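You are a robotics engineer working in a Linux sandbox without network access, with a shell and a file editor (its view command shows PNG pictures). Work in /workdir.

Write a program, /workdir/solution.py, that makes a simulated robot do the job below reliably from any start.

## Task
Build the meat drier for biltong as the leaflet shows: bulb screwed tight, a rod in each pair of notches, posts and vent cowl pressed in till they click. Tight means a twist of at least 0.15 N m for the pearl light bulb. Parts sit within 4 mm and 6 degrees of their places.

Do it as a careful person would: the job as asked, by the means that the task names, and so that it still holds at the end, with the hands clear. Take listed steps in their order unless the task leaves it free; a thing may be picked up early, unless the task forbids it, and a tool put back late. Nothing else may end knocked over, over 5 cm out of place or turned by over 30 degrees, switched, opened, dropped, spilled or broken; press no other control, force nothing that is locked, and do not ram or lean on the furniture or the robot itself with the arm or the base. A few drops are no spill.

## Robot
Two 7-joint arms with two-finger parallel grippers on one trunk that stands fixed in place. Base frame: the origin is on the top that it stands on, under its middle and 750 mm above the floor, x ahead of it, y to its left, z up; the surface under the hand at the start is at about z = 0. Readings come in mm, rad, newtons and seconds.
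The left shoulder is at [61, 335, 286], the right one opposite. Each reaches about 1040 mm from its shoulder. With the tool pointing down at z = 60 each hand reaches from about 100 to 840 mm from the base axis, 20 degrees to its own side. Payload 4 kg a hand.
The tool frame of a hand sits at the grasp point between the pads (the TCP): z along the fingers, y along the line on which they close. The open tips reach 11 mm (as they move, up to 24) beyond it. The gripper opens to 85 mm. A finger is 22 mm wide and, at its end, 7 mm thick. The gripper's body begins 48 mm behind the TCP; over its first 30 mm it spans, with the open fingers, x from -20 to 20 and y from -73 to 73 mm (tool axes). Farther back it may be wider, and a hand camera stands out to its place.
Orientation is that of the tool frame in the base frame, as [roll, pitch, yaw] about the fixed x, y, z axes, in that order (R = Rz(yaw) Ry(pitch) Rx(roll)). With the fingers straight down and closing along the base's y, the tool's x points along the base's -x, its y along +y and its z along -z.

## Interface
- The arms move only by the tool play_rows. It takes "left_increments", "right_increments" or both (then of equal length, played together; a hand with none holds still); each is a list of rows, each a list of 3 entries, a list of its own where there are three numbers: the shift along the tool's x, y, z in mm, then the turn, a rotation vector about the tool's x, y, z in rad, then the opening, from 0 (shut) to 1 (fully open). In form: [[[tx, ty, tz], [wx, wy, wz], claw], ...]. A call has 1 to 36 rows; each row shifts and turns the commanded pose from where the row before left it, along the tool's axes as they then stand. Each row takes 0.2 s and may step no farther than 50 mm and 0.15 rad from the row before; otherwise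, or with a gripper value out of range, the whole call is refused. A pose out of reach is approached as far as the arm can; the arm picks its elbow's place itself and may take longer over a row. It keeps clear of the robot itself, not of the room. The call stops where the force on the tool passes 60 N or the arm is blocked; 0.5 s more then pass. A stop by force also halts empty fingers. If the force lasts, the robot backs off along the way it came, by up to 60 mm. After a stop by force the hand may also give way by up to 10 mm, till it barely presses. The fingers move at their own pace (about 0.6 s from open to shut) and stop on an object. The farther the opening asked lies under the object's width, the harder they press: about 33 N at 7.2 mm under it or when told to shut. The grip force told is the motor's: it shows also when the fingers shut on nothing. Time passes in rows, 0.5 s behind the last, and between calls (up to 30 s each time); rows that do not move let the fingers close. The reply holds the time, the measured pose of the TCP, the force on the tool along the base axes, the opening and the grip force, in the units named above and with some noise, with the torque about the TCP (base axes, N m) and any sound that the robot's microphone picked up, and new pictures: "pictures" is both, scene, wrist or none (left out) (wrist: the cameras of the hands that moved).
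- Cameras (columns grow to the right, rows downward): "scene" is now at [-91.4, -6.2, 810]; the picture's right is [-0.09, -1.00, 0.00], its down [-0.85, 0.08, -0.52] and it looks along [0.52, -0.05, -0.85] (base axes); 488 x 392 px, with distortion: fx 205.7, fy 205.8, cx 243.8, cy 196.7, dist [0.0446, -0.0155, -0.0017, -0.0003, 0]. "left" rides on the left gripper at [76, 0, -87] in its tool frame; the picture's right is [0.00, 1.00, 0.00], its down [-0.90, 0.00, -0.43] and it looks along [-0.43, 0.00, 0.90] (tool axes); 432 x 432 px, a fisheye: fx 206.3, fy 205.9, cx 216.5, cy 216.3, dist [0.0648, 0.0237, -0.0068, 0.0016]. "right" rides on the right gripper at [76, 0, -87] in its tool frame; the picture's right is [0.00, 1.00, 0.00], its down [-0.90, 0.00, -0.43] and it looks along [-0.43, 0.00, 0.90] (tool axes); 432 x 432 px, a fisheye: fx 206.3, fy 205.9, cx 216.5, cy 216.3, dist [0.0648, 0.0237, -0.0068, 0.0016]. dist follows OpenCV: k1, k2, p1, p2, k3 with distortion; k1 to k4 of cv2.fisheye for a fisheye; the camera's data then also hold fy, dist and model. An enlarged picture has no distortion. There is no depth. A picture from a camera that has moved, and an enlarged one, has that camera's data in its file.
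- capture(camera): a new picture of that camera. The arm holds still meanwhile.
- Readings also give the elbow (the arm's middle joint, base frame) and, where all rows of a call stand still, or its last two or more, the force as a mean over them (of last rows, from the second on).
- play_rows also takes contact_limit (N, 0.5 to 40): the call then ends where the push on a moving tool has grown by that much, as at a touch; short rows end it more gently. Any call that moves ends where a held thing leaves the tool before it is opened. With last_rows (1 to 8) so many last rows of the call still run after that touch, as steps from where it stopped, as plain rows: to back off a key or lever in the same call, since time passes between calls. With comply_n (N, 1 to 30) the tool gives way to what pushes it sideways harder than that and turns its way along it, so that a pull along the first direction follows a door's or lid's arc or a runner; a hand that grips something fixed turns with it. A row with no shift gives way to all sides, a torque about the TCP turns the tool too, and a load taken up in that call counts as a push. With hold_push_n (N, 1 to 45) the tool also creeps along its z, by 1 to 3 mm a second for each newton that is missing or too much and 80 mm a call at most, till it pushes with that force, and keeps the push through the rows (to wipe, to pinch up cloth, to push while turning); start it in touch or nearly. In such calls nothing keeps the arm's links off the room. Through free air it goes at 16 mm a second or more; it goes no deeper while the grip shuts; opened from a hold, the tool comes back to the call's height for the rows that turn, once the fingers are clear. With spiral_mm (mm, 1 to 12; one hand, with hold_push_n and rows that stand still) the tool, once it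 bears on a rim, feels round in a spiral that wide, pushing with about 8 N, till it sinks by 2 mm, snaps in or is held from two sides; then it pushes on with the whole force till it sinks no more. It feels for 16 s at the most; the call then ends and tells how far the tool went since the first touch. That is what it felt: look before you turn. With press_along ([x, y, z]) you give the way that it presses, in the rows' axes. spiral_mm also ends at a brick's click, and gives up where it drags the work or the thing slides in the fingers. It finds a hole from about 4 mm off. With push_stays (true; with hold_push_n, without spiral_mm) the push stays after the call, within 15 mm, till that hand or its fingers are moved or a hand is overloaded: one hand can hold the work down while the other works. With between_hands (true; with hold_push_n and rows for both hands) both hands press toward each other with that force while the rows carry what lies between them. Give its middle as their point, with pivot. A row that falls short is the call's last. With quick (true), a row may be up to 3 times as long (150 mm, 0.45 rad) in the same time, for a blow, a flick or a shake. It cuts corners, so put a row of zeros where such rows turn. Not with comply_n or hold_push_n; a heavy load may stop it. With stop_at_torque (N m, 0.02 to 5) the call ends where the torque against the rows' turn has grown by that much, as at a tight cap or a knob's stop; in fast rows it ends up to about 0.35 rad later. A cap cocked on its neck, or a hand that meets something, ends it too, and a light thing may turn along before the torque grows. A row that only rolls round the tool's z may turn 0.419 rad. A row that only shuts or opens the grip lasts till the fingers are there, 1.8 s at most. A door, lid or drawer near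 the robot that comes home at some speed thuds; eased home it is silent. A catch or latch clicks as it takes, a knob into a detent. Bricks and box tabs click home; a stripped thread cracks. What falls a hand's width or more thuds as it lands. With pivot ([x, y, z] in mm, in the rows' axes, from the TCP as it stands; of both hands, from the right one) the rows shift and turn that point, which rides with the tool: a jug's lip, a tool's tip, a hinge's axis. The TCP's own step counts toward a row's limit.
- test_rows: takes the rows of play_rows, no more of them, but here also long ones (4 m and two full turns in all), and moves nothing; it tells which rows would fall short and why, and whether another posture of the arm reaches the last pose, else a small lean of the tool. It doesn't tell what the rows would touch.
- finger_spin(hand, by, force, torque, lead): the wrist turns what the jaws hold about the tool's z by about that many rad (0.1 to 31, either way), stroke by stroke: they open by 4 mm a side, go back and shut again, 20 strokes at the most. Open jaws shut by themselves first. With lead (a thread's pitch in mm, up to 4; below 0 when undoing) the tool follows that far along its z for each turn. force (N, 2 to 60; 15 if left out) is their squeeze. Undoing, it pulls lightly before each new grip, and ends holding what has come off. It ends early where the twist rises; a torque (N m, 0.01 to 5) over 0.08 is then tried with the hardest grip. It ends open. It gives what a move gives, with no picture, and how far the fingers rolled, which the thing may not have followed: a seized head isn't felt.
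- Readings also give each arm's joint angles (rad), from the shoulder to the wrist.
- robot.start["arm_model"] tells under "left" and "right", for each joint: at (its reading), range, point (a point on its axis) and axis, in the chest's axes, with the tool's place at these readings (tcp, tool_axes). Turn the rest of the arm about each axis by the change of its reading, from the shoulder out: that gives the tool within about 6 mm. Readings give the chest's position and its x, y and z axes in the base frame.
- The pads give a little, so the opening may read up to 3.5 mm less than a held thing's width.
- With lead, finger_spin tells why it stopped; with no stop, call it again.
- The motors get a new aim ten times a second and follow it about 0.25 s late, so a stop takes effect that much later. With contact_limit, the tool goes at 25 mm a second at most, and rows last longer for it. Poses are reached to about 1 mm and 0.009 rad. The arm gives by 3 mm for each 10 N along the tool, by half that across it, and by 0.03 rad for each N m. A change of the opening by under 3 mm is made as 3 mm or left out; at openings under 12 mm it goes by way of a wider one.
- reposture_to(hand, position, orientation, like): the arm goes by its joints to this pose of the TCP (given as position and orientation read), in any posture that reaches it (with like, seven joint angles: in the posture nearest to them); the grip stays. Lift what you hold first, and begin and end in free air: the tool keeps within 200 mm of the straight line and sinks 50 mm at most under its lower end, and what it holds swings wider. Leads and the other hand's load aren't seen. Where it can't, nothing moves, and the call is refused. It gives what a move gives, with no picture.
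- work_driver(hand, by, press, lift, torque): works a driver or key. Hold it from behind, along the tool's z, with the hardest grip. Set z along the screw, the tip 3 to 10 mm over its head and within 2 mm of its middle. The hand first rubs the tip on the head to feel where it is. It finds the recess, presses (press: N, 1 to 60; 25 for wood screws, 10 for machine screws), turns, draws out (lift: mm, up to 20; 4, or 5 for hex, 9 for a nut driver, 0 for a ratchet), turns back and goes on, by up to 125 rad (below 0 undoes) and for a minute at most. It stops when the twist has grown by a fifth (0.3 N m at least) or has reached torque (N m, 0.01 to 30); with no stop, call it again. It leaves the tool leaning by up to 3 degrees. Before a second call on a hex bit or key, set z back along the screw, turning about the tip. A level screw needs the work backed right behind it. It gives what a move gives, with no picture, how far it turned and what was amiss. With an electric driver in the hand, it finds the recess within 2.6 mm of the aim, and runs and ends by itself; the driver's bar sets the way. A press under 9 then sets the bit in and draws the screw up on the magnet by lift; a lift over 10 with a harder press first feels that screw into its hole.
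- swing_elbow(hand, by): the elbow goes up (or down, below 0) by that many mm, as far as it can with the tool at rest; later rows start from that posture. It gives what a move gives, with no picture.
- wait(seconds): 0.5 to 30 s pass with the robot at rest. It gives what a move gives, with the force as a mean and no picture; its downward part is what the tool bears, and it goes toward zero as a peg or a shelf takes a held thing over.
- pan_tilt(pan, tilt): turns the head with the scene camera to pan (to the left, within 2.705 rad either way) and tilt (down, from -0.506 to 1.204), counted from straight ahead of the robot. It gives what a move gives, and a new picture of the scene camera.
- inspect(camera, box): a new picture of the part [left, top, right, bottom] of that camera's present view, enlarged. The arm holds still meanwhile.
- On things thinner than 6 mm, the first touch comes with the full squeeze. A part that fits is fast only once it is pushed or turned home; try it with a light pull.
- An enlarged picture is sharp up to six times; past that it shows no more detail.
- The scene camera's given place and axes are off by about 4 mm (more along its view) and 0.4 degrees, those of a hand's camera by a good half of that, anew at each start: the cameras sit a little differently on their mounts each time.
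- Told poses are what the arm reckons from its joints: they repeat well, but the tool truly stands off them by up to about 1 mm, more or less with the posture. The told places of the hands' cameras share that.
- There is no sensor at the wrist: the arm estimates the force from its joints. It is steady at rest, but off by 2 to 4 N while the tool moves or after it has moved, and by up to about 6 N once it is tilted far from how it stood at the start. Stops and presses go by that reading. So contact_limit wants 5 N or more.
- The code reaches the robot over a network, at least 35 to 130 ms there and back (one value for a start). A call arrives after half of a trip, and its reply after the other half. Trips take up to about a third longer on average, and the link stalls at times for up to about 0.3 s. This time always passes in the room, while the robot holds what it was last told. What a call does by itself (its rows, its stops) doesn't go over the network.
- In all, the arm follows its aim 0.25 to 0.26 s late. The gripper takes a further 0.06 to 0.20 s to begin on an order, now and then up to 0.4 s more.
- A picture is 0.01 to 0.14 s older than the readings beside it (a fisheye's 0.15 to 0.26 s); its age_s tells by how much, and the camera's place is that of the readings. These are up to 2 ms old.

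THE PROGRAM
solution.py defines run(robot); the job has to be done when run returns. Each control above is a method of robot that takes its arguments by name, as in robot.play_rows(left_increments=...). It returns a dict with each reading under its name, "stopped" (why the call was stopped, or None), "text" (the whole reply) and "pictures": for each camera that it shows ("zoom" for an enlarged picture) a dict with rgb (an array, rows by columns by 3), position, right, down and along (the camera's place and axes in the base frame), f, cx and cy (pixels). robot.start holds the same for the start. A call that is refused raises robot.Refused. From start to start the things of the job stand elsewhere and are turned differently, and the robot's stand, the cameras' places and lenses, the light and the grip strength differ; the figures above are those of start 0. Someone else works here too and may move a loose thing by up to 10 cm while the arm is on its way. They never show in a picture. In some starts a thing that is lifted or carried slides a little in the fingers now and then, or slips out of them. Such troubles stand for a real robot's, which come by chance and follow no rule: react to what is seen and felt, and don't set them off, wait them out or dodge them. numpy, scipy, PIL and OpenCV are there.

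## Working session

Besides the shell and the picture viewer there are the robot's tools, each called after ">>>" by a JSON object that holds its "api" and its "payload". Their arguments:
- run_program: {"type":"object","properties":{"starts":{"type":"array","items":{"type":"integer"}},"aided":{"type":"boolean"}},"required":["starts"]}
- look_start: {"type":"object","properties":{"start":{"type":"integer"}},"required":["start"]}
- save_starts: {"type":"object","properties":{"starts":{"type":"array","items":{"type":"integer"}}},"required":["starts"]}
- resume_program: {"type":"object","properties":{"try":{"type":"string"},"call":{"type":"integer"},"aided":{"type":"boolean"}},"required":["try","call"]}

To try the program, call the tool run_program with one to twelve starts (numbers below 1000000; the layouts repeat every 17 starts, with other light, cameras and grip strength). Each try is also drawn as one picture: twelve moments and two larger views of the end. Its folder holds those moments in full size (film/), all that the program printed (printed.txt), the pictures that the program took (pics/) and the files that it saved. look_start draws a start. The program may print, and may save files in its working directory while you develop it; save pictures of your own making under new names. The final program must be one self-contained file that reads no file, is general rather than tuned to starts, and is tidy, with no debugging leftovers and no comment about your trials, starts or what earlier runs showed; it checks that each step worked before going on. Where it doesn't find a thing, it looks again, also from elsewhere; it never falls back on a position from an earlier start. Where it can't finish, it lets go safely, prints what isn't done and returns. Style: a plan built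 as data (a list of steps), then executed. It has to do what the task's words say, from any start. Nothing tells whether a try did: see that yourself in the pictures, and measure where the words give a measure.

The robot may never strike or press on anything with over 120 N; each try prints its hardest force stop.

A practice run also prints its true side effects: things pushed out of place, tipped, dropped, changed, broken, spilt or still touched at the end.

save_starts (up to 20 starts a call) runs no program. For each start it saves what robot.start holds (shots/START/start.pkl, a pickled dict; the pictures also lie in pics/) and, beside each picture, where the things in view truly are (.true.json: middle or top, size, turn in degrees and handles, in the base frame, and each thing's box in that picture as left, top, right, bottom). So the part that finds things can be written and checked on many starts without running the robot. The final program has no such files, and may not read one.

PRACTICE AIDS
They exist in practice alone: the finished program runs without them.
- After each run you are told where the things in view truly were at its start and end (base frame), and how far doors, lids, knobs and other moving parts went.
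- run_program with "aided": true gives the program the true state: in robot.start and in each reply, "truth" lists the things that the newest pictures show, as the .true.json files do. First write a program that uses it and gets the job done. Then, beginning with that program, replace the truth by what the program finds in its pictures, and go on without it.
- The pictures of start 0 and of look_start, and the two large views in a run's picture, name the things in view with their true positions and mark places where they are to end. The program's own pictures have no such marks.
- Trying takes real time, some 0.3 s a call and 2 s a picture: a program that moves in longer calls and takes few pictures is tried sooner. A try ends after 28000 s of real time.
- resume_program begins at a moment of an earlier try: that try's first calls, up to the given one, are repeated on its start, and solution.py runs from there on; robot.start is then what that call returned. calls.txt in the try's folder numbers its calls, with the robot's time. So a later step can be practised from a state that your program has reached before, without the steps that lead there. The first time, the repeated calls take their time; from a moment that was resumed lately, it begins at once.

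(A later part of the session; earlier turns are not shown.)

```bash
cd /workdir && cat src/c_kinds.py src/d_relief.py
```

```text
# ---------------------------------------------------------------- the things on the table

@dataclass(eq=False)
class Kind:
    """What is known of a kind of thing, in its own frame."""
    name: str
    shape: Shape
    body: np.ndarray            # points all over it
    sure: float                 # the quality of match from which it counts as seen
    solid: tuple = None         # the corners of a box inside it that hides what is behind
    token: Shape = None         # a bit of it that looks the same however it is turned on the table
    rests: list = field(default_factory=lambda: [np.eye(4)])    # its poses when it rests on a level top
    alike: list = field(default_factory=lambda: [np.eye(4)])    # the turns that leave it the same
    grasps: list = ()           # tool poses that hold it, the best first; that one also serves to press or screw it
    width: float = 0            # its width between the fingers
    gap: float = 0              # how far the fingers open round it

    @property
    def round(self):
        return len(self.alike) > 4


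@dataclass(eq=False)
class Thing:
    kind: Kind
    pose: np.ndarray
    seat: np.ndarray = None     # its pose in the base's frame once it is built in

    @property
    def middle(self):
        return apply(self.pose, self.kind.shape.middle)


def grasp(centre, back, pitch=0., roll=0.):
    """The tool's pose with the pads round a centre that lies some way ahead of the TCP."""
    return shift(*centre) @ turn(Z * roll) @ turn(Y * (180 + pitch)) @ shift(0, 0, -back)


def both_ways(step, most):
    return [side * value for value in np.arange(step, most + 1, step) for side in (1, -1)]


def turns(count):
    return [turn(Z * 360 * k / count) for k in range(count)]


def tipped(degrees, height):
    return shift(0, 0, height) @ turn(Y * degrees)


def slab(half_x, half_y, low, high, x=0, y=0):
    return block((x - half_x, y - half_y, low), (x + half_x, y + half_y, high), 3)


def revolved(profile):
    """Points all over the surface that a profile sweeps."""
    points = lathe(profile, 2.5)
    return np.vstack([points, apply(turn(Z * 4.5), points)])


def panel_kind(name, shape, half, sure, solid):
    return Kind(name, shape, slab(half, 1.5, 0, PANEL_HEIGHT), sure, solid, alike=turns(2), width=3, gap=18,
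                rests=[turn(X * lean) for lean in (0, 7, 14, 22)],
                grasps=[grasp((0, 0, PANEL_HEIGHT - depth), 0) for depth in (33, 20, 5)])


BOARD_KIND = Kind('board', BOARD, np.vstack([slab(*BOARD_HALF, 0, 0)] + [slab(a, b, top, top, x, y)
                                                                         for x, y, a, b, top in BLOCKS]), .3)
LEAFLET_KIND = Kind('leaflet', LEAFLET, np.vstack([lattice(spread(-210, 210, 3), [y], [z]) for y, z in zip(
    np.r_[spread(-75, 76, 2.5), spread(76, 120, 2.5)], np.r_[spread(4, 265, 261 / 61), [265] * 19])]), .55)
RING_KIND = Kind('ring', RING, revolved([(20.3, 0), (20.3, 14.5), (15, 14.5)]), .6, token=RING, alike=turns(24))
BASE_KIND = Kind('base', BASE, np.vstack([slab(*BASE_HALF, 0, 0), revolved([(24, 0), (24, 10), (19, 28), (0, 28)])]),
                 .45, ((-110, -80, -28), (110, 80, -1)), HOLDER, [shift(0, 0, BASE_THICK)], turns(2))
BULB_KIND = Kind('bulb', BULB, revolved(GLASS + CAP), .5, token=BALL, alike=turns(24), width=45, gap=60,
                 rests=[tipped(80, 22.5), tipped(0, 47.5)],
                 grasps=[grasp((0, 0, 0), 2)] + [grasp((0, 0, 0), back, pitch) @ turn(Z * twist) for back in (7, 14)
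                                                 for twist in (0, 25, -25) for pitch in both_ways(12, 120)])
GUARD_KIND = Kind('guard', GUARD_SHAPE, revolved(GUARD), .45, ((-20, -20, 0), (20, 20, 90)), alike=turns(24),
                  width=56.6, gap=76, rests=[tipped(0, 0), tipped(90, 28.3)],
                  grasps=[grasp((0, 0, 78), 0)] + [grasp((0, 0, 70), 4, pitch) for pitch in both_ways(15, 90)])
POST_KIND = Kind('post', POST, slab(10, 10, 0, POST_LENGTH), .3, ((-9, -9, 0), (9, 9, 212)), alike=turns(4),
                 width=20, gap=40, rests=[tipped(0, 0), tipped(90, 10)],
                 grasps=[grasp((0, 0, POST_LENGTH - 42), 0)]
                 + [grasp((0, 0, POST_LENGTH - 45), 18, pitch) for pitch in both_ways(15, 90)])
END_KIND = panel_kind('end panel', END_PANEL, 55, .3, ((-55, -1, 0), (55, 1, 174)))
PANE_KIND = panel_kind('pane', PANE, 85, .15, None)
ROD_KIND = Kind('rod', ROD, revolved([(4, -102), (4, 102)])[::3], .35, width=8, gap=18, rests=[tipped(90, 4)],
                alike=[a @ b for a in turns(24) for b in (np.eye(4), turn(X * 180))],
                grasps=[grasp((0, 0, along), back, 90) for along in (0, 35, -35) for back in (13, 21.5)])
LID_KIND = Kind('lid', LID, np.vstack([slab(*BASE_HALF, 0, 16.6), revolved([(27, 17), (27, 33), (0, 33)])]), .45,
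                ((-110, -80, 1), (110, 80, 15)), COLLAR, alike=turns(2), width=54, gap=74,
                grasps=[grasp((0, 0, 25), 13.5, pitch, roll) for pitch in (0, 10, -10) for roll in range(0, 180, 30)])
COWL_KIND = Kind('cowl', COWL, revolved(COWL_STEM + COWL_HEAD), .5, alike=turns(24), width=56, gap=76,
                 rests=[tipped(0, 0), tipped(25, 3)],
                 grasps=[grasp((0, 0, 15.5), 13)] + [grasp((0, 0, 15.5), 12, pitch) for pitch in both_ways(10, 60)])

# What the board's stands, racks and cradles are made to hold, in the board's frame.
STOCK = ([(POST_KIND, shift(*place)) for place in STANDS] + [(END_KIND, upright((*place, 0), 90)) for place in END_RACKS]
         + [(PANE_KIND, upright((*place, 0), 90)) for place in PANE_RACKS]
         + [(ROD_KIND, shift(*place) @ tipped(90, 16)) for place in CRADLES])


def levelled(kind, pose):
    """The pose of a round thing that is tipped, rolled about its axis so that its y lies level."""
    if not kind.round or abs(pose[2, 2]) > .995:
        return pose
    y = unit(np.cross(Z, pose[:3, 2]))
    return frame(pose[:3, 3], np.column_stack([np.cross(y, pose[:3, 2]), y, pose[:3, 2]]))


def nearest_alike(kind, pose, other):
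    """The pose that is the same as pose for this kind and the least turned from other."""
    return max((pose @ same for same in kind.alike), key=lambda p: np.trace(p[:3, :3].T @ other[:3, :3]))


def offset(kind, pose, goal):
    """How far a thing's middle is off a goal, as a vector, and by how much its axis is tipped."""
    goal = nearest_alike(kind, goal, pose)
    return apply(pose, kind.shape.middle) - apply(goal, kind.shape.middle), angle(pose[:3, 2], goal[:3, 2])
# ---------------------------------------------------------------- room to move

MAST = np.vstack([revolved([(0, z), (50, z)]) + X * -z / 9 for z in range(60, 800, 100)])


class Relief:
    """The height of everything on the table, on a grid, with things widened by each of some margins."""
    CELL, CORNER, SIZE = 2, np.array([-700, -1400]), np.array([1100, 1300])
    MARGINS = {2: np.inf, 5: 3, 9: 1, 15: .3}       # with what it costs to come that near

    def __init__(self, things, least=0):
        points = np.vstack([MAST] + [apply(thing.pose, thing.kind.body) for thing in things])
        points = points[np.argsort(points[:, 2])]
        height = np.zeros(self.SIZE, np.float32)
        height[tuple(self.cells(points).T)] = points[:, 2]
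        height = cv2.morphologyEx(np.maximum(height, least), cv2.MORPH_CLOSE, np.ones((3, 3)))
        self.grown = {margin: cv2.dilate(height, cv2.getStructuringElement(cv2.MORPH_ELLIPSE, (margin | 1,) * 2))
                      for margin in self.MARGINS}

    def cells(self, points):
        return np.clip(np.rint((points[..., :2] - self.CORNER) / self.CELL).astype(int), 0, self.SIZE - 1)

    def height(self, points, margin=2):
        return self.grown[margin][tuple(self.cells(points).T)]

    def gap(self, points, margin):
        """How far the points stay above everything."""
        return (points[:, 2] - self.height(points, margin)).min()

    def crowding(self, points):
        cells = tuple(self.cells(points).T)
        return next((cost for margin, cost in self.MARGINS.items()
                     if (points[:, 2] - self.grown[margin][cells]).min() < 1.2), 0)

    def clearings(self, board, away):
        """The roomiest spots on the board, other than the one at a point."""
        places = apply(board, lattice(*(spread(40 - half, half - 40, 6) for half in BOARD_HALF), [0]))
        free = abs(self.grown[2] - board[2, 3]) < 2
        room = ndimage.distance_transform_edt(free)[tuple(self.cells(places).T)]
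        spots = [away]
        for _ in range(3):
            room[np.linalg.norm((places - spots[-1])[:, :2], axis=1) < 50] = 0
            spots.append(places[room.argmax()])
        return spots[1:]

    def floor(self, cloud, first, count, margin):
        """How low the origin of a cloud of points can go, on a grid of four cells that begins at a point."""
        cloud = cloud[np.argsort(cloud[:, 2])]
        steps, lowest = np.unique(np.rint(cloud[:, :2] / (2 * self.CELL)).astype(int), axis=0, return_index=True)
        floor = np.full(count, -np.inf, np.float32)
        for (i, j), z in zip(2 * steps + self.cells(first), cloud[lowest, 2].tolist()):
            np.maximum(floor, self.grown[margin][i:i + 4 * count[0]:4, j:j + 4 * count[1]:4] - z, out=floor)
        return floor


def route(arm, relief, board, cloud, goal, loaded):
    """The legs of a free way for a cloud of points in the tool frame, from where the arm is to a goal.

    A load is kept low and over the board. The hand turns at one place on the way. A leg ends after each climb."""
    step, ends, start = 4 * relief.CELL, (arm.aim, goal), arm.aim[:3, 3]
    margin, clearance, lowest = (9, 12, -np.inf) if loaded else (15, 15, min(start[2], goal[2, 3]))
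    low = np.floor((np.minimum(start, goal[:3, 3]) - 180 - start)[:2] / step)
    count = (np.ceil((np.maximum(start, goal[:3, 3]) + 180 - start)[:2] / step) - low + 1).astype(int)
    places = lattice(*(start[k] + step * (low[k] + np.arange(count[k])) for k in (0, 1)), [0])
    attitudes = [p[:3, :3] for p in [arm.aim] + arm.between(arm.aim, goal, np.inf, 6)]
    clouds = cloud @ attitudes[0].T, cloud @ attitudes[-1].T, np.vstack([cloud @ a.T for a in attitudes])
    levels = np.maximum([relief.floor(c, places[0], count, margin) + clearance for c in clouds], lowest)

    outside = np.maximum(abs(apply(inverse(board), places)[:, :2]) - BOARD_HALF + 50, 0).max(1).reshape(count)
    prices = []
    for level, end in zip(levels, ends):
        wrists = places + Z * level.reshape(-1, 1) + arm.wrist(end) - end[:3, 3]
        prices.append(1 + outside / 25 + (level - level.min()) / 25 + 200 * ~arm.spans(wrists).reshape(count)
                      + np.minimum(ndimage.maximum_filter(level, 5) - level, 60) / 30)
    prices, heights = np.ravel(prices), levels[:2].ravel()
    nodes = np.arange(prices.size).reshape(2, *count)
    pairs = [(nodes[:, 1:], nodes[:, :-1], step), (nodes[..., 1:], nodes[..., :-1], step),
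             (nodes[:, 1:, 1:], nodes[:, :-1, :-1], step * 2 ** .5),
             (nodes[:, 1:, :-1], nodes[:, :-1, 1:], step * 2 ** .5), (nodes[0], nodes[1], 10)]
    weights = [(prices[a] + prices[b]) / 2 * (length + abs(heights[a] - heights[b]) / 2) for a, b, length in pairs]
    weights[-1] += 8 * (levels[2] - levels[:2].max(0))
    links = tuple(np.concatenate([pair[k].ravel() for pair in pairs]) for k in (0, 1))
    graph = sparse.csr_matrix((np.concatenate([w.ravel() for w in weights]), links), (prices.size,) * 2)
    first, last = (nodes[k][tuple((np.rint((end[:2, 3] - start[:2]) / step) - low).astype(int))]
                   for k, end in enumerate(ends))
    onward = dijkstra(graph, directed=False, indices=last, return_predecessors=True)[1]
    path = [first]
    while path[-1] != last:
        path.append(onward[path[-1]])
    layers, spots = np.divmod(path, len(places))
    heights = heights[path]
    turning = np.flatnonzero(np.diff(layers))
    heights[turning] = heights[turning + 1] = levels[2].ravel()[spots[turning]]
    heights = np.maximum(heights[:-1], heights[1:])
    for index in np.flatnonzero(heights[3:] > heights[:-3] + 6)[::-1]:
        heights[index] = heights[index:index + 2].max()
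    if not loaded:
        heights = np.minimum(np.maximum.accumulate(np.maximum(heights, start[2])),
                             np.maximum.accumulate(np.maximum(heights, goal[2, 3])[::-1])[::-1])

    legs, begin, z = [[]], 0, start[2]
    while begin < len(heights):
        end = begin + 1
        while end < len(heights) and layers[end + 1] == layers[end] == layers[begin] \
                and np.ptp(heights[begin:end + 1]) < 10:
            end += 1
        level = heights[begin:end].max()
        line = places[spots[begin:end + 1], None, :2].astype(np.float32)
        line = np.vstack([line[0], cv2.approxPolyDP(line, 4, False)[1:-1, 0], line[-1]])
        legs[-1].append(frame((*line[0], level), ends[layers[begin]][:3, :3]))
        if level > z + 10:
            legs.append([])
        legs[-1] += [frame((*xy, level), ends[layers[end]][:3, :3]) for xy in line[1:]]
        begin, z = end, level
    legs[-1] += [frame((*goal[:2, 3], max(z, goal[2, 3])), goal[:3, :3]), goal]
    return legs
```

```bash
cd /workdir && cat src/e_mover.py src/f_seeker.py
```

```text
# ---------------------------------------------------------------- moving among the things

class Mover:
    """Moves the right hand, and what it holds, among the things that are known."""

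    def __init__(self, robot):
        self.robot, self.arm = robot, Arm(robot, 'right')
        self.things, self.board, self.base = [], None, None
        self.unseen = 275           # the height up to which things may stand that have not been found yet
        self.held, self.grip, self.grip_width, self.source = None, None, 0, None

    def get_ready(self):
        """Puts the left arm out of the way and the right one high, elbow up, beside the scene camera's view."""
        left = Arm(self.robot, 'left')
        for arm in (left, self.arm):
            arm.go(moved(arm.aim, Z * (390 - arm.aim[2, 3])))
        left.reposture(hand_pose((330, 520, 390), -20), left.reply['left_joint angles'])
        self.arm.reposture(hand_pose((420, -250, 400), -135), (.1, .3, -.4, 1.3, .1, 1.6, .4))

    def relief(self, without=None):
        return Relief([thing for thing in self.things if thing not in (without, self.held)], self.unseen)

    def move(self, *goals, **options):
        """Moves through the goals; returns whether a touch ended the move."""
        stopped = self.arm.go(*goals, **options)
        if self.held:
            self.held.pose = self.arm.pose @ self.grip
            if self.arm.width < self.grip_width - 1.5 or 'left the tool' in str(stopped):
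                lost, self.held = self.held, None
                raise Trouble(f'the {lost.kind.name} slipped out of the fingers')
        if stopped and not {'contact_limit', 'hold_push_n'} & set(options):
            raise Trouble(f'the arm was stopped: {stopped}')
        return bool(stopped)

    def travel(self, goal):
        """Takes the empty hand to a pose."""
        relief, cloud = self.relief(), hand_points(round(self.arm.opening))
        way = [goal]
        if any(relief.gap(apply(pose, cloud), 15) < 12 for pose in self.arm.between(self.arm.aim, goal, 12, 5)):
            way = sum(route(self.arm, relief, self.board.pose, cloud, goal, False), [])
        self.move(*way, step=40, arc=8, rest=1)

    def room(self, relief, pose, opening):
        """What it costs to have the hand at a pose: infinite where it can't be."""
        if pose[2, 2] > -.25 or not self.arm.reaches(pose):
            return np.inf
        wrist, elbow = self.arm.wrist(pose), self.arm.elbow(pose)
        forearm = (wrist + spread(0, .8, .1)[:, None, None] * (elbow - wrist) + circle(40, -50, 8)).reshape(-1, 3)
        return relief.crowding(np.vstack([apply(pose, hand_points(round(opening))), forearm]))
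# ---------------------------------------------------------------- looking for the things

class Seeker(Mover):
    """Takes pictures and finds the things in them."""

    def __init__(self, robot):
        super().__init__(robot)
        self.lenses = {camera: Picture(robot.start['pictures'][camera], np.zeros(6)) for camera in ('scene', 'right')}
        self.hand_camera = inverse(self.arm.pose) @ self.lenses['right'].told

    def take(self, points=None, camera='right'):
        """A new picture, enlarged to the part that holds the points."""
        arm, lens = self.arm, self.lenses[camera]
        self.lenses['right'].told = arm.pose @ self.hand_camera
        pixels = np.array([(0, 0), lens.size]) if points is None else lens.project(points)
        low, high = np.clip([pixels.min(0) - 5, pixels.max(0) + 5], 0, lens.size)
        half = max(*(high - low), 64) / 2
        if half < 150:
            middle = np.clip((low + high) / 2, half, lens.size - half)
            box = np.rint(np.r_[middle - half, middle + half]).astype(int).tolist()
            data = self.robot.inspect(camera=camera, box=box)['pictures']['zoom']
        else:
            data = self.robot.capture(camera=camera)['pictures'][camera]
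        boxes = [(arm.pose @ pose, size) for pose, size in hand_boxes(np.clip(arm.width, 0, 85))]
        joints = arm.pose[:3, 3] - 140 * arm.pose[:3, 2], arm.wrist(arm.pose), arm.reply['right_elbow'], arm.shoulder
        for a, b in zip(joints, joints[1:]):
            boxes.append((moved(turn(swing(Z, b - a + 1e-6)), (a + b) / 2), np.array([45, 45, np.linalg.norm(b - a) / 2])))
        return Picture(data, lens.mount, boxes)

    def shade(self, pictures, thing):
        """Tells the pictures which other things may hide a thing."""
        solids = [(other.pose, np.array(other.kind.solid)) for other in self.things
                  if other.kind.solid and other is not thing]
        for picture in pictures:
            picture.boxes = picture.arm_boxes + [(pose @ shift(*ends.mean(0)), (ends[1] - ends[0]) / 2)
                                                 for pose, ends in solids]

    def fit(self, thing, pictures, doubt, pose=None, pivot=None, shape=None):
        self.shade(pictures, thing)
        return locate(shape or thing.kind.shape, thing.pose if pose is None else pose, pictures, doubt, pivot)

    def view(self, target, distance, side=(0, 0, 0), yaw=None, thing=None):
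        """Takes the hand's camera to where it sees a point from above, and from as far to one side as can be."""
        relief, arm, options = self.relief(), self.arm, []
        hiding = self.relief(without=thing)
        yaw = arm.split(arm.aim)[0] if yaw is None else yaw
        inward = unit((arm.shoulder - target) * (1, 1, 0))
        for bend, far in itertools.product((0, .25, .5, .9, -.4), (1, .8, 1.25, 1.6)):
            way = unit(Z + side + inward * bend)
            line = target + way * spread(.2, 1, .02)[:, None] * distance * far
            cost = 4 * abs(bend) + 4 * abs(np.log(far)) + 3 * (hiding.gap(line, 5) < 0)
            for turned, share in itertools.product(range(-180, 180, 30), (0, .5, 1)):
                lean = swing(Z, way) * share
                pose = hand_pose((0, 0, 0), yaw + turned, lean)
                x, y, z = -way @ pose[:3, :3]
                askew = np.hypot(np.degrees(np.arctan2(x, z)) / 10, np.degrees(np.arctan2(y, z)) / 25)
                pose = moved(pose, line[-1] - apply(pose, self.hand_camera[:3, 3]))
                if askew < 2.2:
                    options.append((cost + askew ** 2 / 2 + np.linalg.norm(lean) / 30
                                    + abs(arm.split(pose)[0] - yaw) / 90, pose))
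        for _, pose in sorted(options, key=lambda option: option[0]):
            if self.room(relief, pose, arm.opening) == 0 and relief.gap(apply(pose, hand_points(round(arm.opening))), 15) > 20:
                return self.travel(pose)
        raise Trouble('there is no place to look from')

    def views(self, target, radius, count, thing=None, first=90):
        """Pictures of what lies round a point, from some sides."""
        pictures = []
        for azimuth in self.arm.bearing(target) + first + np.arange(count) * 360 / count:
            self.view(target, max(250, 110 + 2 * radius), .36 * turn(Z * azimuth)[:3, 0], thing=thing)
            eye = apply(self.arm.pose, self.hand_camera[:3, 3])
            pictures.append(self.take(apply(moved(turn(swing(Z, eye - target)), target), circle(radius, 0))))
        return pictures

    def survey(self, attempt=0):
        """Wide and enlarged pictures from along the whole board, with the hand turned anew at each attempt."""
        wide, enlarged = [], []
        yaw = (heading(self.board.pose) + 80) % 180 - 260 + (0, 70, -50)[attempt]
        for x in spread(-340, 340, 170):
            self.view(apply(self.board.pose, X * x), 470, yaw=yaw)
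            wide.append(self.take())
            enlarged += [self.take(apply(self.board.pose, oblong(135, 130, 0, x * 1.08, y))) for y in (-100, 120)]
        return wide, enlarged

    def calibrate(self, pictures):
        """Works out how the hand's camera really sits on its mount, from views of the base."""
        mount = self.lenses['right'].mount
        pose = upright((*self.base.pose[:2, 3], BOARD_THICK + BASE_THICK), heading(self.base.pose))

        def arrange(values):
            mount[:] = values[6:]
            return nudged(pose, values[:6])

        self.base.pose = solve(BASE_AND_HOLDER, pictures, arrange, (3, 3, .05, .02, .02, 1, 2, 2, 2, .3, .3, .3), 6)

    def sight_in(self):
        """Corrects the scene camera's pose so that it shows the things where the hand's camera has found them."""
        self.travel(hand_pose((420, -420, 420), -135))
        things = [thing for thing in self.things if thing.kind in (BOARD_KIND, BASE_KIND, LID_KIND, END_KIND, POST_KIND)]
        marks = [t.kind.shape.marks @ t.pose[:3, :3].T + np.outer((1, 1, 0), t.pose[:3, 3]) for t in things]
        lines, mount = Shape(marks=marks), self.lenses['scene'].mount
        pictures = [self.take(np.vstack(part)[:, 0], 'scene') for part in (marks, marks[1:2], marks[2:3], marks[3:])]
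        self.shade(pictures, None)
        seen, _ = locate(lines, np.eye(4), pictures[:1], (4, 4, 6, .4, .4, .4), pictures[0].pose)
        change = inverse(pictures[0].told) @ inverse(seen) @ pictures[0].pose

        def arrange(values):
            mount[:] = np.r_[change[:3, 3], turn_of(change)] + values
            return np.eye(4)

        solve(lines, pictures, arrange, (4, 4, 6, .4, .4, .4), 2.5)

    def candidates(self, thing, pictures, middle, half):
        """Poses that a thing may have in an oblong round a pose, for one way of resting after another."""
        kind = thing.kind
        step = max(3, (kind.token or kind.shape).radius / 22)
        places = apply(middle, lattice(*(spread(-h, h, step) for h in half), [0]))
        places[:, 2] = Relief([t for t in (self.board, self.base) if t and t is not thing]).height(places)
        yaws = turns(round(np.clip(kind.shape.radius / 2.2, 16, 48)))
        for rest in kind.rests:
            self.shade(pictures, thing)
            attitudes = [rest] if kind.round and rest[2, 2] > .99 else [yaw @ rest for yaw in yaws]
            if not kind.token:
                yield scan(kind.shape, pictures, places, attitudes, 5, 30, max(2.5, step * .6))
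                continue
            spots = scan(kind.token, pictures, places, [frame(rest[:3, 3])], 3, 30)
            found = [narrow(kind.token, spot, pictures, (3, 3, 3, 0, 0, 0))[:3, 3] for spot in spots]
            yield [max((frame(place, attitude[:3, :3]) for attitude in attitudes),
                       key=lambda pose: rate(kind.shape, pose, pictures, 2, count=60)[0])
                   for spot, place in zip(spots, found) if abs(place[2] - spot[2, 3]) < 13]

    def detect(self, thing, pictures, middle, half):
        """The poses at which pictures of an oblong round a pose seem to show a thing, the likeliest first."""
        kind, found = thing.kind, []
        tilt = min(10, 300 / kind.shape.radius) if kind.grasps else 0
        for guesses in self.candidates(thing, pictures, middle, half):
            fits = [self.fit(thing, pictures, (4, 4, 3, tilt, tilt, 4), guess) for guess in guesses]
            found += [(match, pose) for pose, match in fits if match > kind.sure and not self.taken(thing, pose)]
            if any(match > kind.sure + .2 for match, _ in found):
                break
        return [levelled(kind, pose) for _, pose in sorted(found, key=lambda f: -f[0])]

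    def taken(self, thing, pose):
        """Whether another thing is known to be where a thing would be at a pose."""
        middle = apply(pose, thing.kind.shape.middle)
        return any(np.linalg.norm(other.middle - middle) < 12 for other in self.things
                   if other is not thing and (other.seat is None or other.kind is thing.kind))

    def confirm(self, thing, sunk=.4):
        """Looks at a thing from two sides and refines its pose; returns whether it is there."""
        shape = thing.kind.shape
        self.pictures = self.views(thing.middle, shape.radius + 20, 2, thing)
        tilt = min(6, 200 / shape.radius)
        pose, match = self.fit(thing, self.pictures, (3, 3, sunk, tilt, tilt, tilt))
        if match < thing.kind.sure or self.taken(thing, pose):
            return False
        thing.pose = levelled(thing.kind, pose)
        return True

    def seek(self, thing):
        """Finds a thing that is not where it was, first nearby and then all over the board and round it."""
        near = thing.middle * (1, 1, 0) + Z * 50
        for radius, count in ((140, 3), (260, 4), (None, 0), (None, 1)):
            if radius:
                pictures = self.views(near, min(radius + thing.kind.shape.radius / 2, 220), count, thing, 30)
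                found = self.detect(thing, pictures, frame(near), (radius, radius))
            else:
                found = self.detect(thing, sum(self.survey(count), []), self.board.pose, np.add(BOARD_HALF, 170))
            for thing.pose in found[:3]:
                if self.confirm(thing, 3):
                    return
        raise Lost(f'the {thing.kind.name} is nowhere to be seen')

    def find_board(self):
        for yaw, y in ((-135, -250), (-45, -400), (-180, 0)):
            self.move(hand_pose((420, y, 400), yaw), rest=1)
            pose, match = board_in([self.take(camera='scene'), self.take()])
            if match > BOARD_KIND.sure:
                self.board = Thing(BOARD_KIND, pose)
                return self.things.append(self.board)
        raise Lost('the board is nowhere to be seen')

    def find(self, kind, pictures, beyond):
        """Adds a thing that lies on the board or up to some way beyond it."""
        thing = Thing(kind, self.board.pose)
        for attempt in range(3):
            pictures = sum(self.survey(attempt), []) if attempt else pictures
            found = self.detect(thing, pictures, self.board.pose, np.add(BOARD_HALF, beyond) + 60 * attempt)
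            if found:
                thing.pose = found[0]
                self.things.append(thing)
                return thing
        raise Lost(f'the {kind.name} is nowhere to be seen')

    def find_all(self):
        """Finds the board and everything on and round it, and calibrates the cameras."""
        self.find_board()
        wide, enlarged = self.survey()
        self.board.pose = self.fit(self.board, wide, (8, 8, 0, 0, 0, 1))[0]
        self.base = self.find(BASE_KIND, wide + enlarged, 0)
        views = enlarged[:]
        for side, yaw in ((.45 * X, -90), (-.45 * X, -240), (.45 * Y, -170), (-.45 * Y, -20)):
            self.view(self.base.middle, 420, side, yaw + self.arm.bearing(self.base.middle) - 30)
            views.append(self.take(apply(self.base.pose, oblong(*np.add(BASE_HALF, 10), 0))))
        self.calibrate(views)
        self.board.pose = self.fit(self.board, wide + enlarged, (3, 3, 0, 0, 0, .5))[0]
        self.find(LEAFLET_KIND, wide, (160, 250))
        for kind, beyond in ((LID_KIND, 60), (GUARD_KIND, 60), (COWL_KIND, 130), (BULB_KIND, 130), (RING_KIND, 0)):
            self.find(kind, wide + enlarged, beyond)
        stocks = []
        for board in (self.board.pose, self.board.pose @ turn(Z * 180)):
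            parts = [Thing(kind, board @ pose) for kind, pose in STOCK]
            found = [self.fit(part, enlarged, (2, 2, 0, 1, 1, 1)) for part in parts]
            stocks.append((sum(match for _, match in found), board, parts, found))
        _, self.board.pose, parts, found = max(stocks, key=lambda stock: stock[0])
        for part, (pose, match) in zip(parts, found):
            part.pose = levelled(part.kind, pose) if match > part.kind.sure else part.pose
        self.things += parts
        self.unseen = 0
        for side, yaw in ((.3 * X, -60), (-.3 * X, -240)):
            self.view(self.base.middle, 200, side, yaw + self.arm.bearing(self.base.middle))
            views.append(self.take(apply(self.base.pose, oblong(*np.add(BASE_HALF, 10), 0))))
        self.calibrate(views)
        self.sight_in()
```

```bash
cd /workdir && cat src/g_builder.py src/h_plan.py hooks.py
```

```text
# ---------------------------------------------------------------- handling the parts

@dataclass
class Step:
    """One part to build in. Poses are in the base's frame."""
    words: str
    kind: Kind
    seat: np.ndarray            # where the part ends
    entry: float                # how far above its seat it is lined up
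    inside: float               # the height above its seat below which it can only be on its way in
    guide: Shape                # what it is lined up by
    fasten: str = None          # the Builder's method that makes it fast
    outside: np.ndarray = None  # for a panel, the side of the frame on which it is raised


class Builder(Seeker):
    """Picks the parts up and builds them in."""

    def way_in(self, kind, hold):
        """How far back from a grasp the finger tips are clear of the part."""
        body = apply(inverse(hold), kind.body)
        return finger_tip(kind.gap) + 12 - body[abs(body[:, 0]) < 25, 2].min()

    def grasp_costs(self, part, pose, holds, relief, lift=0):
        """What it costs to hold a part at a pose, for each of some grasps and each turn that leaves it the same."""
        kind = part.kind
        costs, yaws = np.full((2, len(holds), len(kind.alike)), np.inf)
        for row, hold in enumerate(holds):
            back = shift(0, 0, -self.way_in(kind, hold))
            for column, same in enumerate(kind.alike):
                tool = pose @ same @ hold
                cost = 0
                for hand, opening in ((tool, kind.gap), (tool, kind.width), (tool @ back, kind.gap),
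                                      (moved(tool, Z * lift), kind.width)):
                    cost = cost if cost == np.inf else max(cost, self.room(relief, hand, opening))
                if cost < np.inf:
                    yaws[row, column], lean = self.arm.split(tool)
                    costs[row, column] = cost + lean @ lean / 1600 + 4 * abs(tool[2, 1])
        rank = np.sqrt(np.arange(len(holds)) / len(holds))
        return costs + rank[:, None], np.where(costs < np.inf, yaws, 0)

    def choose(self, taking, setting):
        """The cheapest grasp with the turns at which the part is taken and set, given the costs of both."""
        (first, first_yaws), (last, last_yaws) = taking, setting
        now = self.arm.split(self.arm.aim)[0]
        total = ((first + abs(first_yaws - now) / 900)[:, :, None] + last[:, None]
                 + abs(first_yaws[:, :, None] - last_yaws[:, None]) / 200)
        return total.min(), *np.unravel_index(total.argmin(), total.shape)

    def pick(self, part, hold):
        kind = part.kind
        back = shift(0, 0, -self.way_in(kind, hold))
        self.travel(part.pose @ hold @ back)
        self.move(opening=kind.gap, rest=2)
        tilt = min(3, 60 / kind.shape.radius)
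        pose, match = self.fit(part, [self.take(self.in_view(part))], (2, 2, .3, tilt, tilt, 0 if kind.round and
                                                                       part.pose[2, 2] > .9 else tilt))
        if match < kind.sure * .7:
            raise Trouble(f'the {kind.name} is no longer where it was')
        part.pose, tool = pose, pose @ hold
        self.place_tool(tool @ back, Z * -back[2, 3])
        if self.move(self.arm.aim @ inverse(back), step=6, contact_limit=10):
            self.move(self.arm.aim @ back)
            raise Trouble(f'the fingers met something on their way to the {kind.name}')
        self.move(opening=max(kind.width - 8, 0), rest=1)
        if abs(self.arm.width - kind.width) > min(3.5, kind.width / 2):
            self.move(opening=kind.gap, rest=1)
            self.move(self.arm.aim @ back)
            raise Trouble(f'the fingers did not close on the {kind.name}')
        off = inverse(self.arm.pose) @ tool
        self.held, self.grip_width, self.source = part, self.arm.width, pose
        self.grip = moved(turn(Y * turn_of(off)[1]), off[:3, 3] * (1, 0, 1)) @ inverse(hold)
        part.pose = self.arm.pose @ self.grip

    def in_view(self, part, margin=8):
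        """The corners of a box round a part."""
        return apply(part.pose, corners(part.kind.body.min(0) - margin, part.kind.body.max(0) + margin))

    def place_tool(self, goal, point):
        """Goes to a pose, and makes up for the arm's coarse steps so that a point in the tool frame is right."""
        self.move(goal, step=20, rest=1)
        for _ in range(3):
            miss = apply(goal, point) - apply(self.arm.pose, point)
            if abs(miss[:2]).max() < .55:
                break
            self.move(moved(self.arm.aim, miss * (1, 1, 0)), rest=1)

    def between_pads(self, grip):
        """Whether the held part would touch both pads if it sat in the fingers like that."""
        x, y, z = apply(grip, self.held.kind.body).T
        y = y[(abs(x) < 12) & (z > -15) & (z < 25)]
        return len(y) > 0 and max(abs(y.max() - self.arm.width / 2), abs(y.min() + self.arm.width / 2)) < 2.5

    def check_grip(self, pictures=(), doubt=1):
        """Looks at the held part and takes up how it now sits in the fingers; returns whether it has slid."""
        part, tool, shape = self.held, self.arm.pose, self.held.kind.shape
        box, body = self.in_view(part), apply(part.pose, part.kind.body)
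        pictures = [*pictures, self.take(box), self.take(box, 'scene')]
        pivot, roll = tool @ shift(0, 0, 8), 2 if part.kind is BULB_KIND else .2
        tilt = min(15, 30000 / shape.radius ** 2)
        near = np.array([.7 * doubt, .4, doubt, roll, tilt * doubt / 5, roll])
        pose, match = self.fit(part, pictures, near, pivot=pivot)
        drops = -Z * np.arange(4, 50)[:, None]
        dropped = moved(part.pose, drops[rate(shape, part.pose, pictures, .8, shifts=drops).argmax()])
        for guess, wide, gain in ((dropped, near, .04), (moved(part.pose, -Z * 8), (2, .4, 8, roll, tilt, roll), .08)):
            other, better = self.fit(part, pictures, wide, guess, pivot)
            if better > match + gain and self.between_pads(inverse(tool) @ other):
                pose, match = other, better
        if match < part.kind.sure / 2:
            return False
        part.pose, self.grip = pose, inverse(tool) @ pose
        return np.linalg.norm(apply(pose, part.kind.body) - body, axis=1).max() > 4

    def carry(self, goal):
        """Takes the held part to a pose, keeping it low."""
        part, relief = self.held, self.relief()
        for _ in range(8):
            cloud = np.vstack([hand_points(round(part.kind.width)), apply(self.grip, part.kind.body[::3])])
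            legs = route(self.arm, relief, self.board.pose, cloud, goal @ inverse(self.grip), True)
            for leg in legs:
                self.move(*leg, step=25, rest=1)
                if leg is legs[-1]:
                    return
                if self.check_grip():
                    break
        raise Trouble(f'the {part.kind.name} keeps sliding in the fingers')

    def bring(self, step, seat):
        """Takes the held part to above its seat. A panel goes up outside the frame, leaning towards it."""
        part, above = self.held, moved(seat, Z * step.entry)
        if np.linalg.norm(offset(part.kind, part.pose, seat)[0][:2]) < 8:
            self.move(moved(self.arm.aim, Z * (above[2, 3] - part.pose[2, 3])), step=15)
        elif step.outside is None:
            self.carry(above)
        else:
            outside = self.base.pose[:3, :3] @ step.outside
            self.carry(moved(seat, 35 * outside + 10 * Z))
            self.check_grip()
            leaning = frame(seat[:3, 3] + 35 * outside, (turn(np.cross(outside, Z) * 5) @ seat)[:3, :3])
            for height in (10, step.entry + 5):
                self.move(moved(leaning, Z * height) @ inverse(self.grip), step=25, rest=1)
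            if self.check_grip():
                self.move(moved(leaning, Z * height) @ inverse(self.grip), step=25)
            self.move(above @ inverse(self.grip), step=25, rest=1)

    def locate_base(self, guide, pictures):
        """Refines the base's pose by a shape in its frame, and with it those of the parts that are built in."""
        pose, match = self.fit(self.base, pictures, (2, 2, .5, 0, 0, .8), shape=guide)
        if match > .3:
            change = pose @ inverse(self.base.pose)
            for thing in self.things:
                if thing is self.base or thing.seat is not None:
                    thing.pose = change @ thing.pose
        return match > .3

    def line_up(self, step, same, doubt):
        """Holds the part right above its seat, as the cameras show both."""
        part = self.held
        heights = apply(step.seat @ same, part.kind.body)[:, 2]
        lowest = part.kind.body[heights < heights.min() + 6]
        eye = apply(self.arm.pose, self.hand_camera[:3, 3])
        nearest = min(apply(part.pose, lowest), key=lambda point: np.linalg.norm(point - eye))
        pictures = [self.take(nearest + corners([-16] * 3, [16] * 3))]
        if step.guide:
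            pictures.append(self.take(apply(self.base.pose, step.guide.marks[:, 0])))
            self.locate_base(step.guide, pictures)
        self.check_grip(pictures, doubt)
        above = moved(self.base.pose @ step.seat @ same, Z * step.entry)
        self.place_tool(above @ inverse(self.grip), apply(self.grip, lowest.mean(0)))

    def height(self, step):
        """How far the held part is above its seat."""
        return offset(step.kind, self.held.pose, self.base.pose @ step.seat)[0][2]

    def insert(self, step, same):
        """Lowers the held part into its seat until it touches, and lines it up anew where it touches too soon."""
        for attempt in range(5):
            self.line_up(step, same, 1 + attempt)
            for end, pace, limit in ((step.entry - 25, 3, 7), (15, 8, 15), (-12, 3, 9)):
                way = self.height(step) - max(end, -12)
                if way > 0 and self.move(moved(self.arm.aim, -Z * way), step=pace, contact_limit=limit):
                    break
            if self.height(step) < step.inside:
                return
            self.move(moved(self.arm.aim, Z * (step.entry - self.height(step))), step=10, rest=1)
        raise Trouble(f'the {step.kind.name} does not go in')

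    def press(self, step):
        self.move(rest=9, hold_push_n=25)
        return 'snap' in self.arm.said or 'click' in self.arm.said

    def push(self, step):
        self.move(rest=4, hold_push_n=10)
        return True

    def screw(self, step):
        part, self.held = self.held, None
        for _ in range(3):
            self.arm.call('finger_spin', by=20, force=15, torque=.25, lead=3.6)
            if self.arm.reply['stopped'] or 'torque asked for' in self.arm.reply['text']:
                break
        self.held, part.pose = part, self.arm.pose @ self.grip
        return 'torque asked for' in self.arm.reply['text']

    def release(self):
        part, self.held = self.held, None
        self.move(opening=part.kind.gap, rest=1)
        self.move(self.arm.aim @ shift(0, 0, -self.way_in(part.kind, inverse(self.grip))), step=20)

    def set_down(self, goal):
        """Puts the held part down at a pose."""
        self.carry(moved(goal, Z * 30))
        self.check_grip()
        self.place_tool(moved(goal, Z * 30) @ inverse(self.grip), self.grip[:3, 3])
        self.move(moved(self.arm.aim, -Z * 45), step=4, contact_limit=7)
        self.release()

    def put_aside(self, thing):
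        """Moves a thing to a roomy spot on the board; returns whether there is a way to."""
        kind, relief = thing.kind, self.relief(thing)
        taking = self.grasp_costs(thing, thing.pose, kind.grasps, relief, 25)
        for spot in relief.clearings(self.board.pose, thing.middle)[:3 * bool(taking[0].min() < np.inf)]:
            goals = [upright(spot, yaw) @ shift(*-thing.middle[:2], -apply(thing.pose, kind.body)[:, 2].min())
                     @ thing.pose for yaw in (0, 90, 180, 270)]
            choices = [self.choose(taking, self.grasp_costs(thing, goal, kind.grasps, relief, 15)) for goal in goals]
            (cost, index, first, last), goal = min(zip(choices, goals), key=lambda pair: pair[0][0])
            if cost < np.inf:
                thing.pose = thing.pose @ kind.alike[first]
                self.pick(thing, kind.grasps[index])
                self.set_down(goal @ kind.alike[last])
                return True
        return False

    def make_room(self, part):
        """Moves a part that can't be taken to its seat from where it lies, or else a loose part next to it."""
        loose = [thing for thing in self.things if thing.seat is None and thing is not part
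                 and thing.kind in (GUARD_KIND, COWL_KIND, LID_KIND)]
        gaps = {thing: np.linalg.norm(apply(thing.pose, thing.kind.body) - part.middle, axis=1).min() for thing in loose}
        for thing in [part] + sorted((thing for thing in loose if gaps[thing] < 120), key=gaps.get):
            if thing is not part and not self.confirm(thing):
                self.seek(thing)
            if self.put_aside(thing):
                return
        raise Trouble(f'the hand has no room at the {part.kind.name}')

    def handle(self, step, part, resting):
        """Takes a part from where it is to its seat and makes it fast if the grasp allows; returns whether it is."""
        kind, seat, relief = part.kind, self.base.pose @ step.seat, self.relief(part)
        holds = kind.grasps[:1] if resting else kind.grasps
        setting = self.grasp_costs(part, seat, holds, relief, step.entry)
        cost, index, first, last = self.choose(self.grasp_costs(part, part.pose, holds, relief, 25), setting)
        if cost == np.inf:
            return self.make_room(part)
        part.pose = part.pose @ kind.alike[first]
        self.pick(part, holds[index])
        self.arm.said = ''
        if not resting:
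            self.bring(step, seat @ kind.alike[last])
            self.insert(step, kind.alike[last])
        fast = step.fasten and angle(self.arm.pose[:3, 2], -Z) < 4 and getattr(self, step.fasten)(step)
        self.release()
        return fast

    def standing(self, step, part):
        """How far above its end place a part stands in its seat, by the last pictures; infinite if it isn't in it."""
        if np.linalg.norm(offset(part.kind, part.pose, self.base.pose @ step.seat)[0]) > 40:
            return np.inf
        free = quality(part.kind.shape, part.pose, self.pictures)
        self.locate_base(step.guide or BASE, self.pictures)
        seat = nearest_alike(part.kind, self.base.pose @ step.seat, part.pose)
        fits = [self.fit(part, self.pictures, (1.5, 1.5, 1, .4, .4, .4), moved(seat, Z * rise))
                for rise in (0, max(offset(part.kind, part.pose, seat)[0][2], 6))]
        pose, match = fits[int(fits[1][1] * .9 > fits[0][1])]
        miss, _ = offset(part.kind, pose, seat)
        if match < .8 * free or np.linalg.norm(miss[:2]) > 3.5:
            return np.inf
        part.pose = pose
        return miss[2]

    def build(self, step):
        """Does one step, over again where it goes wrong, until the part is seen in its seat."""
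        part = next(thing for thing in self.things if thing.kind is step.kind and thing.seat is None)
        fast = False
        for attempt in range(9):
            try:
                if not self.confirm(part, 3 if attempt else .4):
                    self.seek(part)
                height = self.standing(step, part)
                if (fast or not step.fasten) and height < 3:
                    part.seat = step.seat
                    return
                fast = False
                fast = self.handle(step, part, step.fasten and height < step.inside)
            except Trouble as trouble:
                print(f'{step.words}: {trouble}')
                self.recover()
        raise Lost(f'the {part.kind.name} could not be built in')

    def recover(self):
        """Sets down what is held and draws the hand back."""
        if self.held:
            with suppress(Trouble):
                return self.set_down(self.source)
        self.move(self.arm.aim @ shift(0, 0, -60), step=10, contact_limit=15)
# ---------------------------------------------------------------- the plan

PLAN = [
    Step('screw in the bulb', BULB_KIND, shift(0, 0, 55.5), 25, 14, BASE, 'screw'),
    Step('set the guard over the bulb', GUARD_KIND, shift(), 84, 8, BASE),
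    *(Step(f'press in post {number}', POST_KIND, shift(x, y, -HOLE_DEPTH), HOLE_DEPTH + 6, 11, BASE, 'press')
      for number, (x, y) in enumerate(HOLES, 1)),
    *(Step(f'slide in end panel {number}', END_KIND, upright(90 * side, 90), 207, 15, FRAME, outside=side)
      for number, side in enumerate((X, -X), 1)),
    *(Step(f'slide in clear pane {number}', PANE_KIND, frame(60 * side), 207, 30, FRAME, outside=side)
      for number, side in enumerate((Y, -Y), 1)),
    *(Step(f'lay rod {number} in its notches', ROD_KIND, shift(0, y) @ tipped(90, PANEL_HEIGHT - NOTCH_DEPTH + 4),
           30, 15, FRAME, 'push') for number, y in enumerate(NOTCHES, 1)),
    Step('set the lid on the posts', LID_KIND, shift(0, 0, LID_LEVEL), 15, 6, None),
    Step('press in the vent cowl', COWL_KIND, shift(0, 0, LID_LEVEL + 23), 16, 8, TOP, 'press'),
]


def run(robot):
    builder, steps = Builder(robot), list(PLAN)
    try:
        builder.get_ready()
        builder.find_all()
        while steps:
            builder.build(steps[0])
            print(f'Done: {steps.pop(0).words}')
    except (Trouble, Lost, robot.Refused) as problem:
        print(f'Stopped, because {problem}. Not done: {"; ".join(step.words for step in steps)}')

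# ======== development hooks
import sys as _sys, time as _time, pickle as _pickle, os as _os, traceback as _tb
np.set_printoptions(precision=1, suppress=True, linewidth=200)
_OPT = dict(%OPT%)
_S = dict(calls=0, pics=0, truth={}, t=0, depth=0, t0=_time.time())
_log = None
def _say(*a):
    print(f"{_S['calls']:4d} {_S['t']:6.1f}", ' ' * _S['depth'], *a, file=_log)
_B = upright((484.7, -94.9, 0), 135)
def _uv(p): return apply(inverse(_B), p)
def _pose(p): return f"{_uv(p[:3,3])} z{np.round(inverse(_B)[:3,:3]@p[:3,2],2).tolist()} h{heading(p)-135:.1f}"
_NAMES = {'bulb':'pearl light bulb','guard':'bulb guard','post':'corner post','end panel':'end panel','pane':'clear side pane','rod':'hanging rod','lid':'drier lid','cowl':'vent cowl','base':'drier base'}
def _err(kind, pose):
    T = _S['truth'].get(_NAMES.get(kind.name))
    if not T: return ''
    c = apply(pose, (kind.body.min(0) + kind.body.max(0)) / 2)
    t = min(T, key=lambda t: np.linalg.norm(c - t['centre']))
    return f"ERR{inverse(_B)[:3,:3]@(c - t['centre'])} tilt{t.get('tilt')}"
class _Robot:
    def __init__(s, r): s.r = r; s.start = r.start; s.Refused = r.Refused
    def __getattr__(s, n):
        def f(**k):
            r = getattr(s.r, n)(**k); _S['calls'] += 1; _S['t'] = r.get('t', _S['t'])
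            if r.get('truth'):
                T = {}
                for t in r['truth']: T.setdefault(t['name'], []).append(t)
                _S['truth'].update(T)
            if n not in ('capture', 'inspect'):
                text = r['text']; heard = [l for l in text.split('\n') if 'heard' in l or 'rolled' in l or 'strokes' in l or 'short' in l]
                opts = {a: b for a, b in k.items() if 'increments' not in a and a not in ('hand','position','orientation','like')}
                rows = len(k.get('right_increments', []))
                if _OPT.get('moves', 1) or r['stopped'] or heard:
                    _say('.', n[:4], rows, opts or '', _uv(r['right_position']), 'w%.1f' % r['right_grip_width'], 'F', np.round(r['right_wrist_force']).astype(int).tolist(), 'J', np.round(r['right_joint angles'], 1).tolist(), (r['stopped'] or '').replace('the force on the tool changed by as much as was asked', 'TOUCH')[:90], *heard)
            return r
        return f
def _wrap(cls, name, show=lambda s, r, *a, **k: '', before=None):
    old = getattr(cls, name)
    def new(s, *a, **k):
        if before: _say('>', name, before(s, *a, **k))
        _S['depth'] += 1; t = _time.process_time()
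        try: r = old(s, *a, **k)
        finally: _S['depth'] -= 1
        x = show(s, r, *a, **k)
        if x is not None: _say('<', name, x, '(%.0fs)' % (_time.process_time() - t))
        return r
    setattr(cls, name, new)
def _taken(s, r, *a, **k):
    _S['pics'] += 1; r.number = _S['pics']
    if _OPT.get('keep', 1):
        d = dict(r.data); d['rgb'] = cv2.imencode('.jpg', d['rgb'], [cv2.IMWRITE_JPEG_QUALITY, 95])[1]
        _pickle.dump(dict(data=d, mount=r.mount.copy(), boxes=r.arm_boxes, tool=s.arm.pose, truth=_S['truth'], things=[(t.kind.name, t.pose) for t in s.things]), open(f'k{r.number:03d}.pkl', 'wb'))
_wrap(Seeker, 'take', _taken)
def _fitted(s, r, thing, pictures, doubt, pose=None, pivot=None, shape=None):
    sn = next(n for n, v in globals().items() if v is (shape or thing.kind.shape))
    _pickle.dump(dict(call=_S['calls'], shape=sn, kind=thing.kind.name, guess=thing.pose if pose is None else pose, pose=r[0], q=r[1], doubt=doubt, pivot=pivot, pics=[p.number for p in pictures], mounts=[p.mount.copy() for p in pictures]), open('fits.pkl', 'ab'))
    _S['fits'] = _S.get('fits', 0) + 1
    return f"#{_S['fits']-1} {sn} q{r[1]:.2f} {_pose(r[0])} {_err(thing.kind, r[0])}"
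_wrap(Seeker, 'fit', _fitted)
_wrap(Seeker, 'calibrate', lambda s, r, *a: f"{np.round(s.lenses['right'].mount,2).tolist()} {_pose(s.base.pose)}")
_wrap(Seeker, 'sight_in', lambda s, r: f"{np.round(s.lenses['scene'].mount,2).tolist()}")
_wrap(Seeker, 'detect', lambda s, r, t, *a: f"{t.kind.name} {len(r)} " + (f"{_pose(r[0])} {_err(t.kind, r[0])}" if r else ''))
_wrap(Seeker, 'seek', before=lambda s, t: t.kind.name)
_wrap(Builder, 'choose', lambda s, r, *a: str(np.round(r, 1).tolist()))
_wrap(Builder, 'check_grip', lambda s, r, *a: f"{'SLID' if r else ''} grip {s.grip[:3,3]} {turn_of(s.grip @ s.held.kind.grasps[0])} {_err(s.held.kind, s.held.pose)}")
_wrap(Builder, 'insert', lambda s, r, step, *a: f"height {s.height(step):.1f}", lambda s, *a: '')
_wrap(Builder, 'standing', lambda s, r, *a: None if r == np.inf else f'{r:.1f}')
_wrap(Builder, 'line_up', lambda s, r, a, b, d: 'again' if d > 1 else None)
_wrap(Builder, 'press', lambda s, r, step: f"{r} height {s.height(step):.1f}")
_wrap(Builder, 'screw', lambda s, r, step: f"{r} height {s.height(step):.1f}")
for _n in ('pick', 'bring', 'release', 'recover', 'put_aside'): _wrap(Builder, _n, lambda *a, **k: None, lambda *a, **k: '')
def _state(s):
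    return dict(things=[(t.kind.name, t.pose, t.seat) for t in s.things], mounts={c: l.mount for c, l in s.lenses.items()}, hand_camera=s.hand_camera, lenses={c: l.data for c, l in s.lenses.items()}, aim=s.arm.aim, opening=s.arm.opening, start=s.robot.start, calls=_S['calls'])
def _begin(s, step):
    n = [p is step for p in PLAN].index(True)
    _pickle.dump(dict(_state(s), step=n), open(f'state{n:02d}.pkl', 'wb'))
    return f"==================== {n} {step.words} real {_time.time()-_S['t0']:.0f}s"
def _built(s, r, step):
    p = [t for t in s.things if t.seat is step.seat][0]; m, t = offset(p.kind, p.pose, s.base.pose @ step.seat)
    return f"DONE {step.words} miss {m} tilt {t:.1f}"
_wrap(Builder, 'build', _built, _begin)
_run = run
def run(robot):
    global _log, print, PLAN
    _log = open('log.txt', 'w', buffering=1)
    robot = _Robot(robot)
    import builtins
    def print(*a, file=None):
        builtins.print(*a, file=_log)
        if file is None and not str(a[0]).startswith('Done'): builtins.print(*a)
    try:
        if _OPT.get('resume'):
            st = _pickle.load(open(_OPT['resume'], 'rb')); now = robot.start; robot.start = st['start']; _S['calls'] = st['calls']
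            def ready(s):
                kinds = {k.name: k for k in globals().values() if isinstance(k, Kind)}
                s.things = [Thing(kinds[n], p, seat) for n, p, seat in st['things']]
                s.board, s.base = s.things[:2]; s.unseen = 0
                for c in s.lenses: s.lenses[c].mount[:] = st['mounts'][c]
                s.arm.read(robot.wait(seconds=.5)); s.arm.aim = s.arm.pose; s.arm.opening = st['opening']
            Builder.get_ready = ready; Builder.find_all = lambda s: None
            old = Builder.build
            Builder.build = lambda s, step: old(s, step) if [p is step for p in PLAN].index(True) >= st['step'] else None
        if _OPT.get('until') is not None: PLAN = PLAN[:_OPT['until']]
        _run(robot)
    except Exception:
        print(_tb.format_exc())
    print(f"real {_time.time()-_S['t0']:.0f}s cpu {_time.process_time():.0f}s calls {_S['calls']} pics {_S['pics']}")
```

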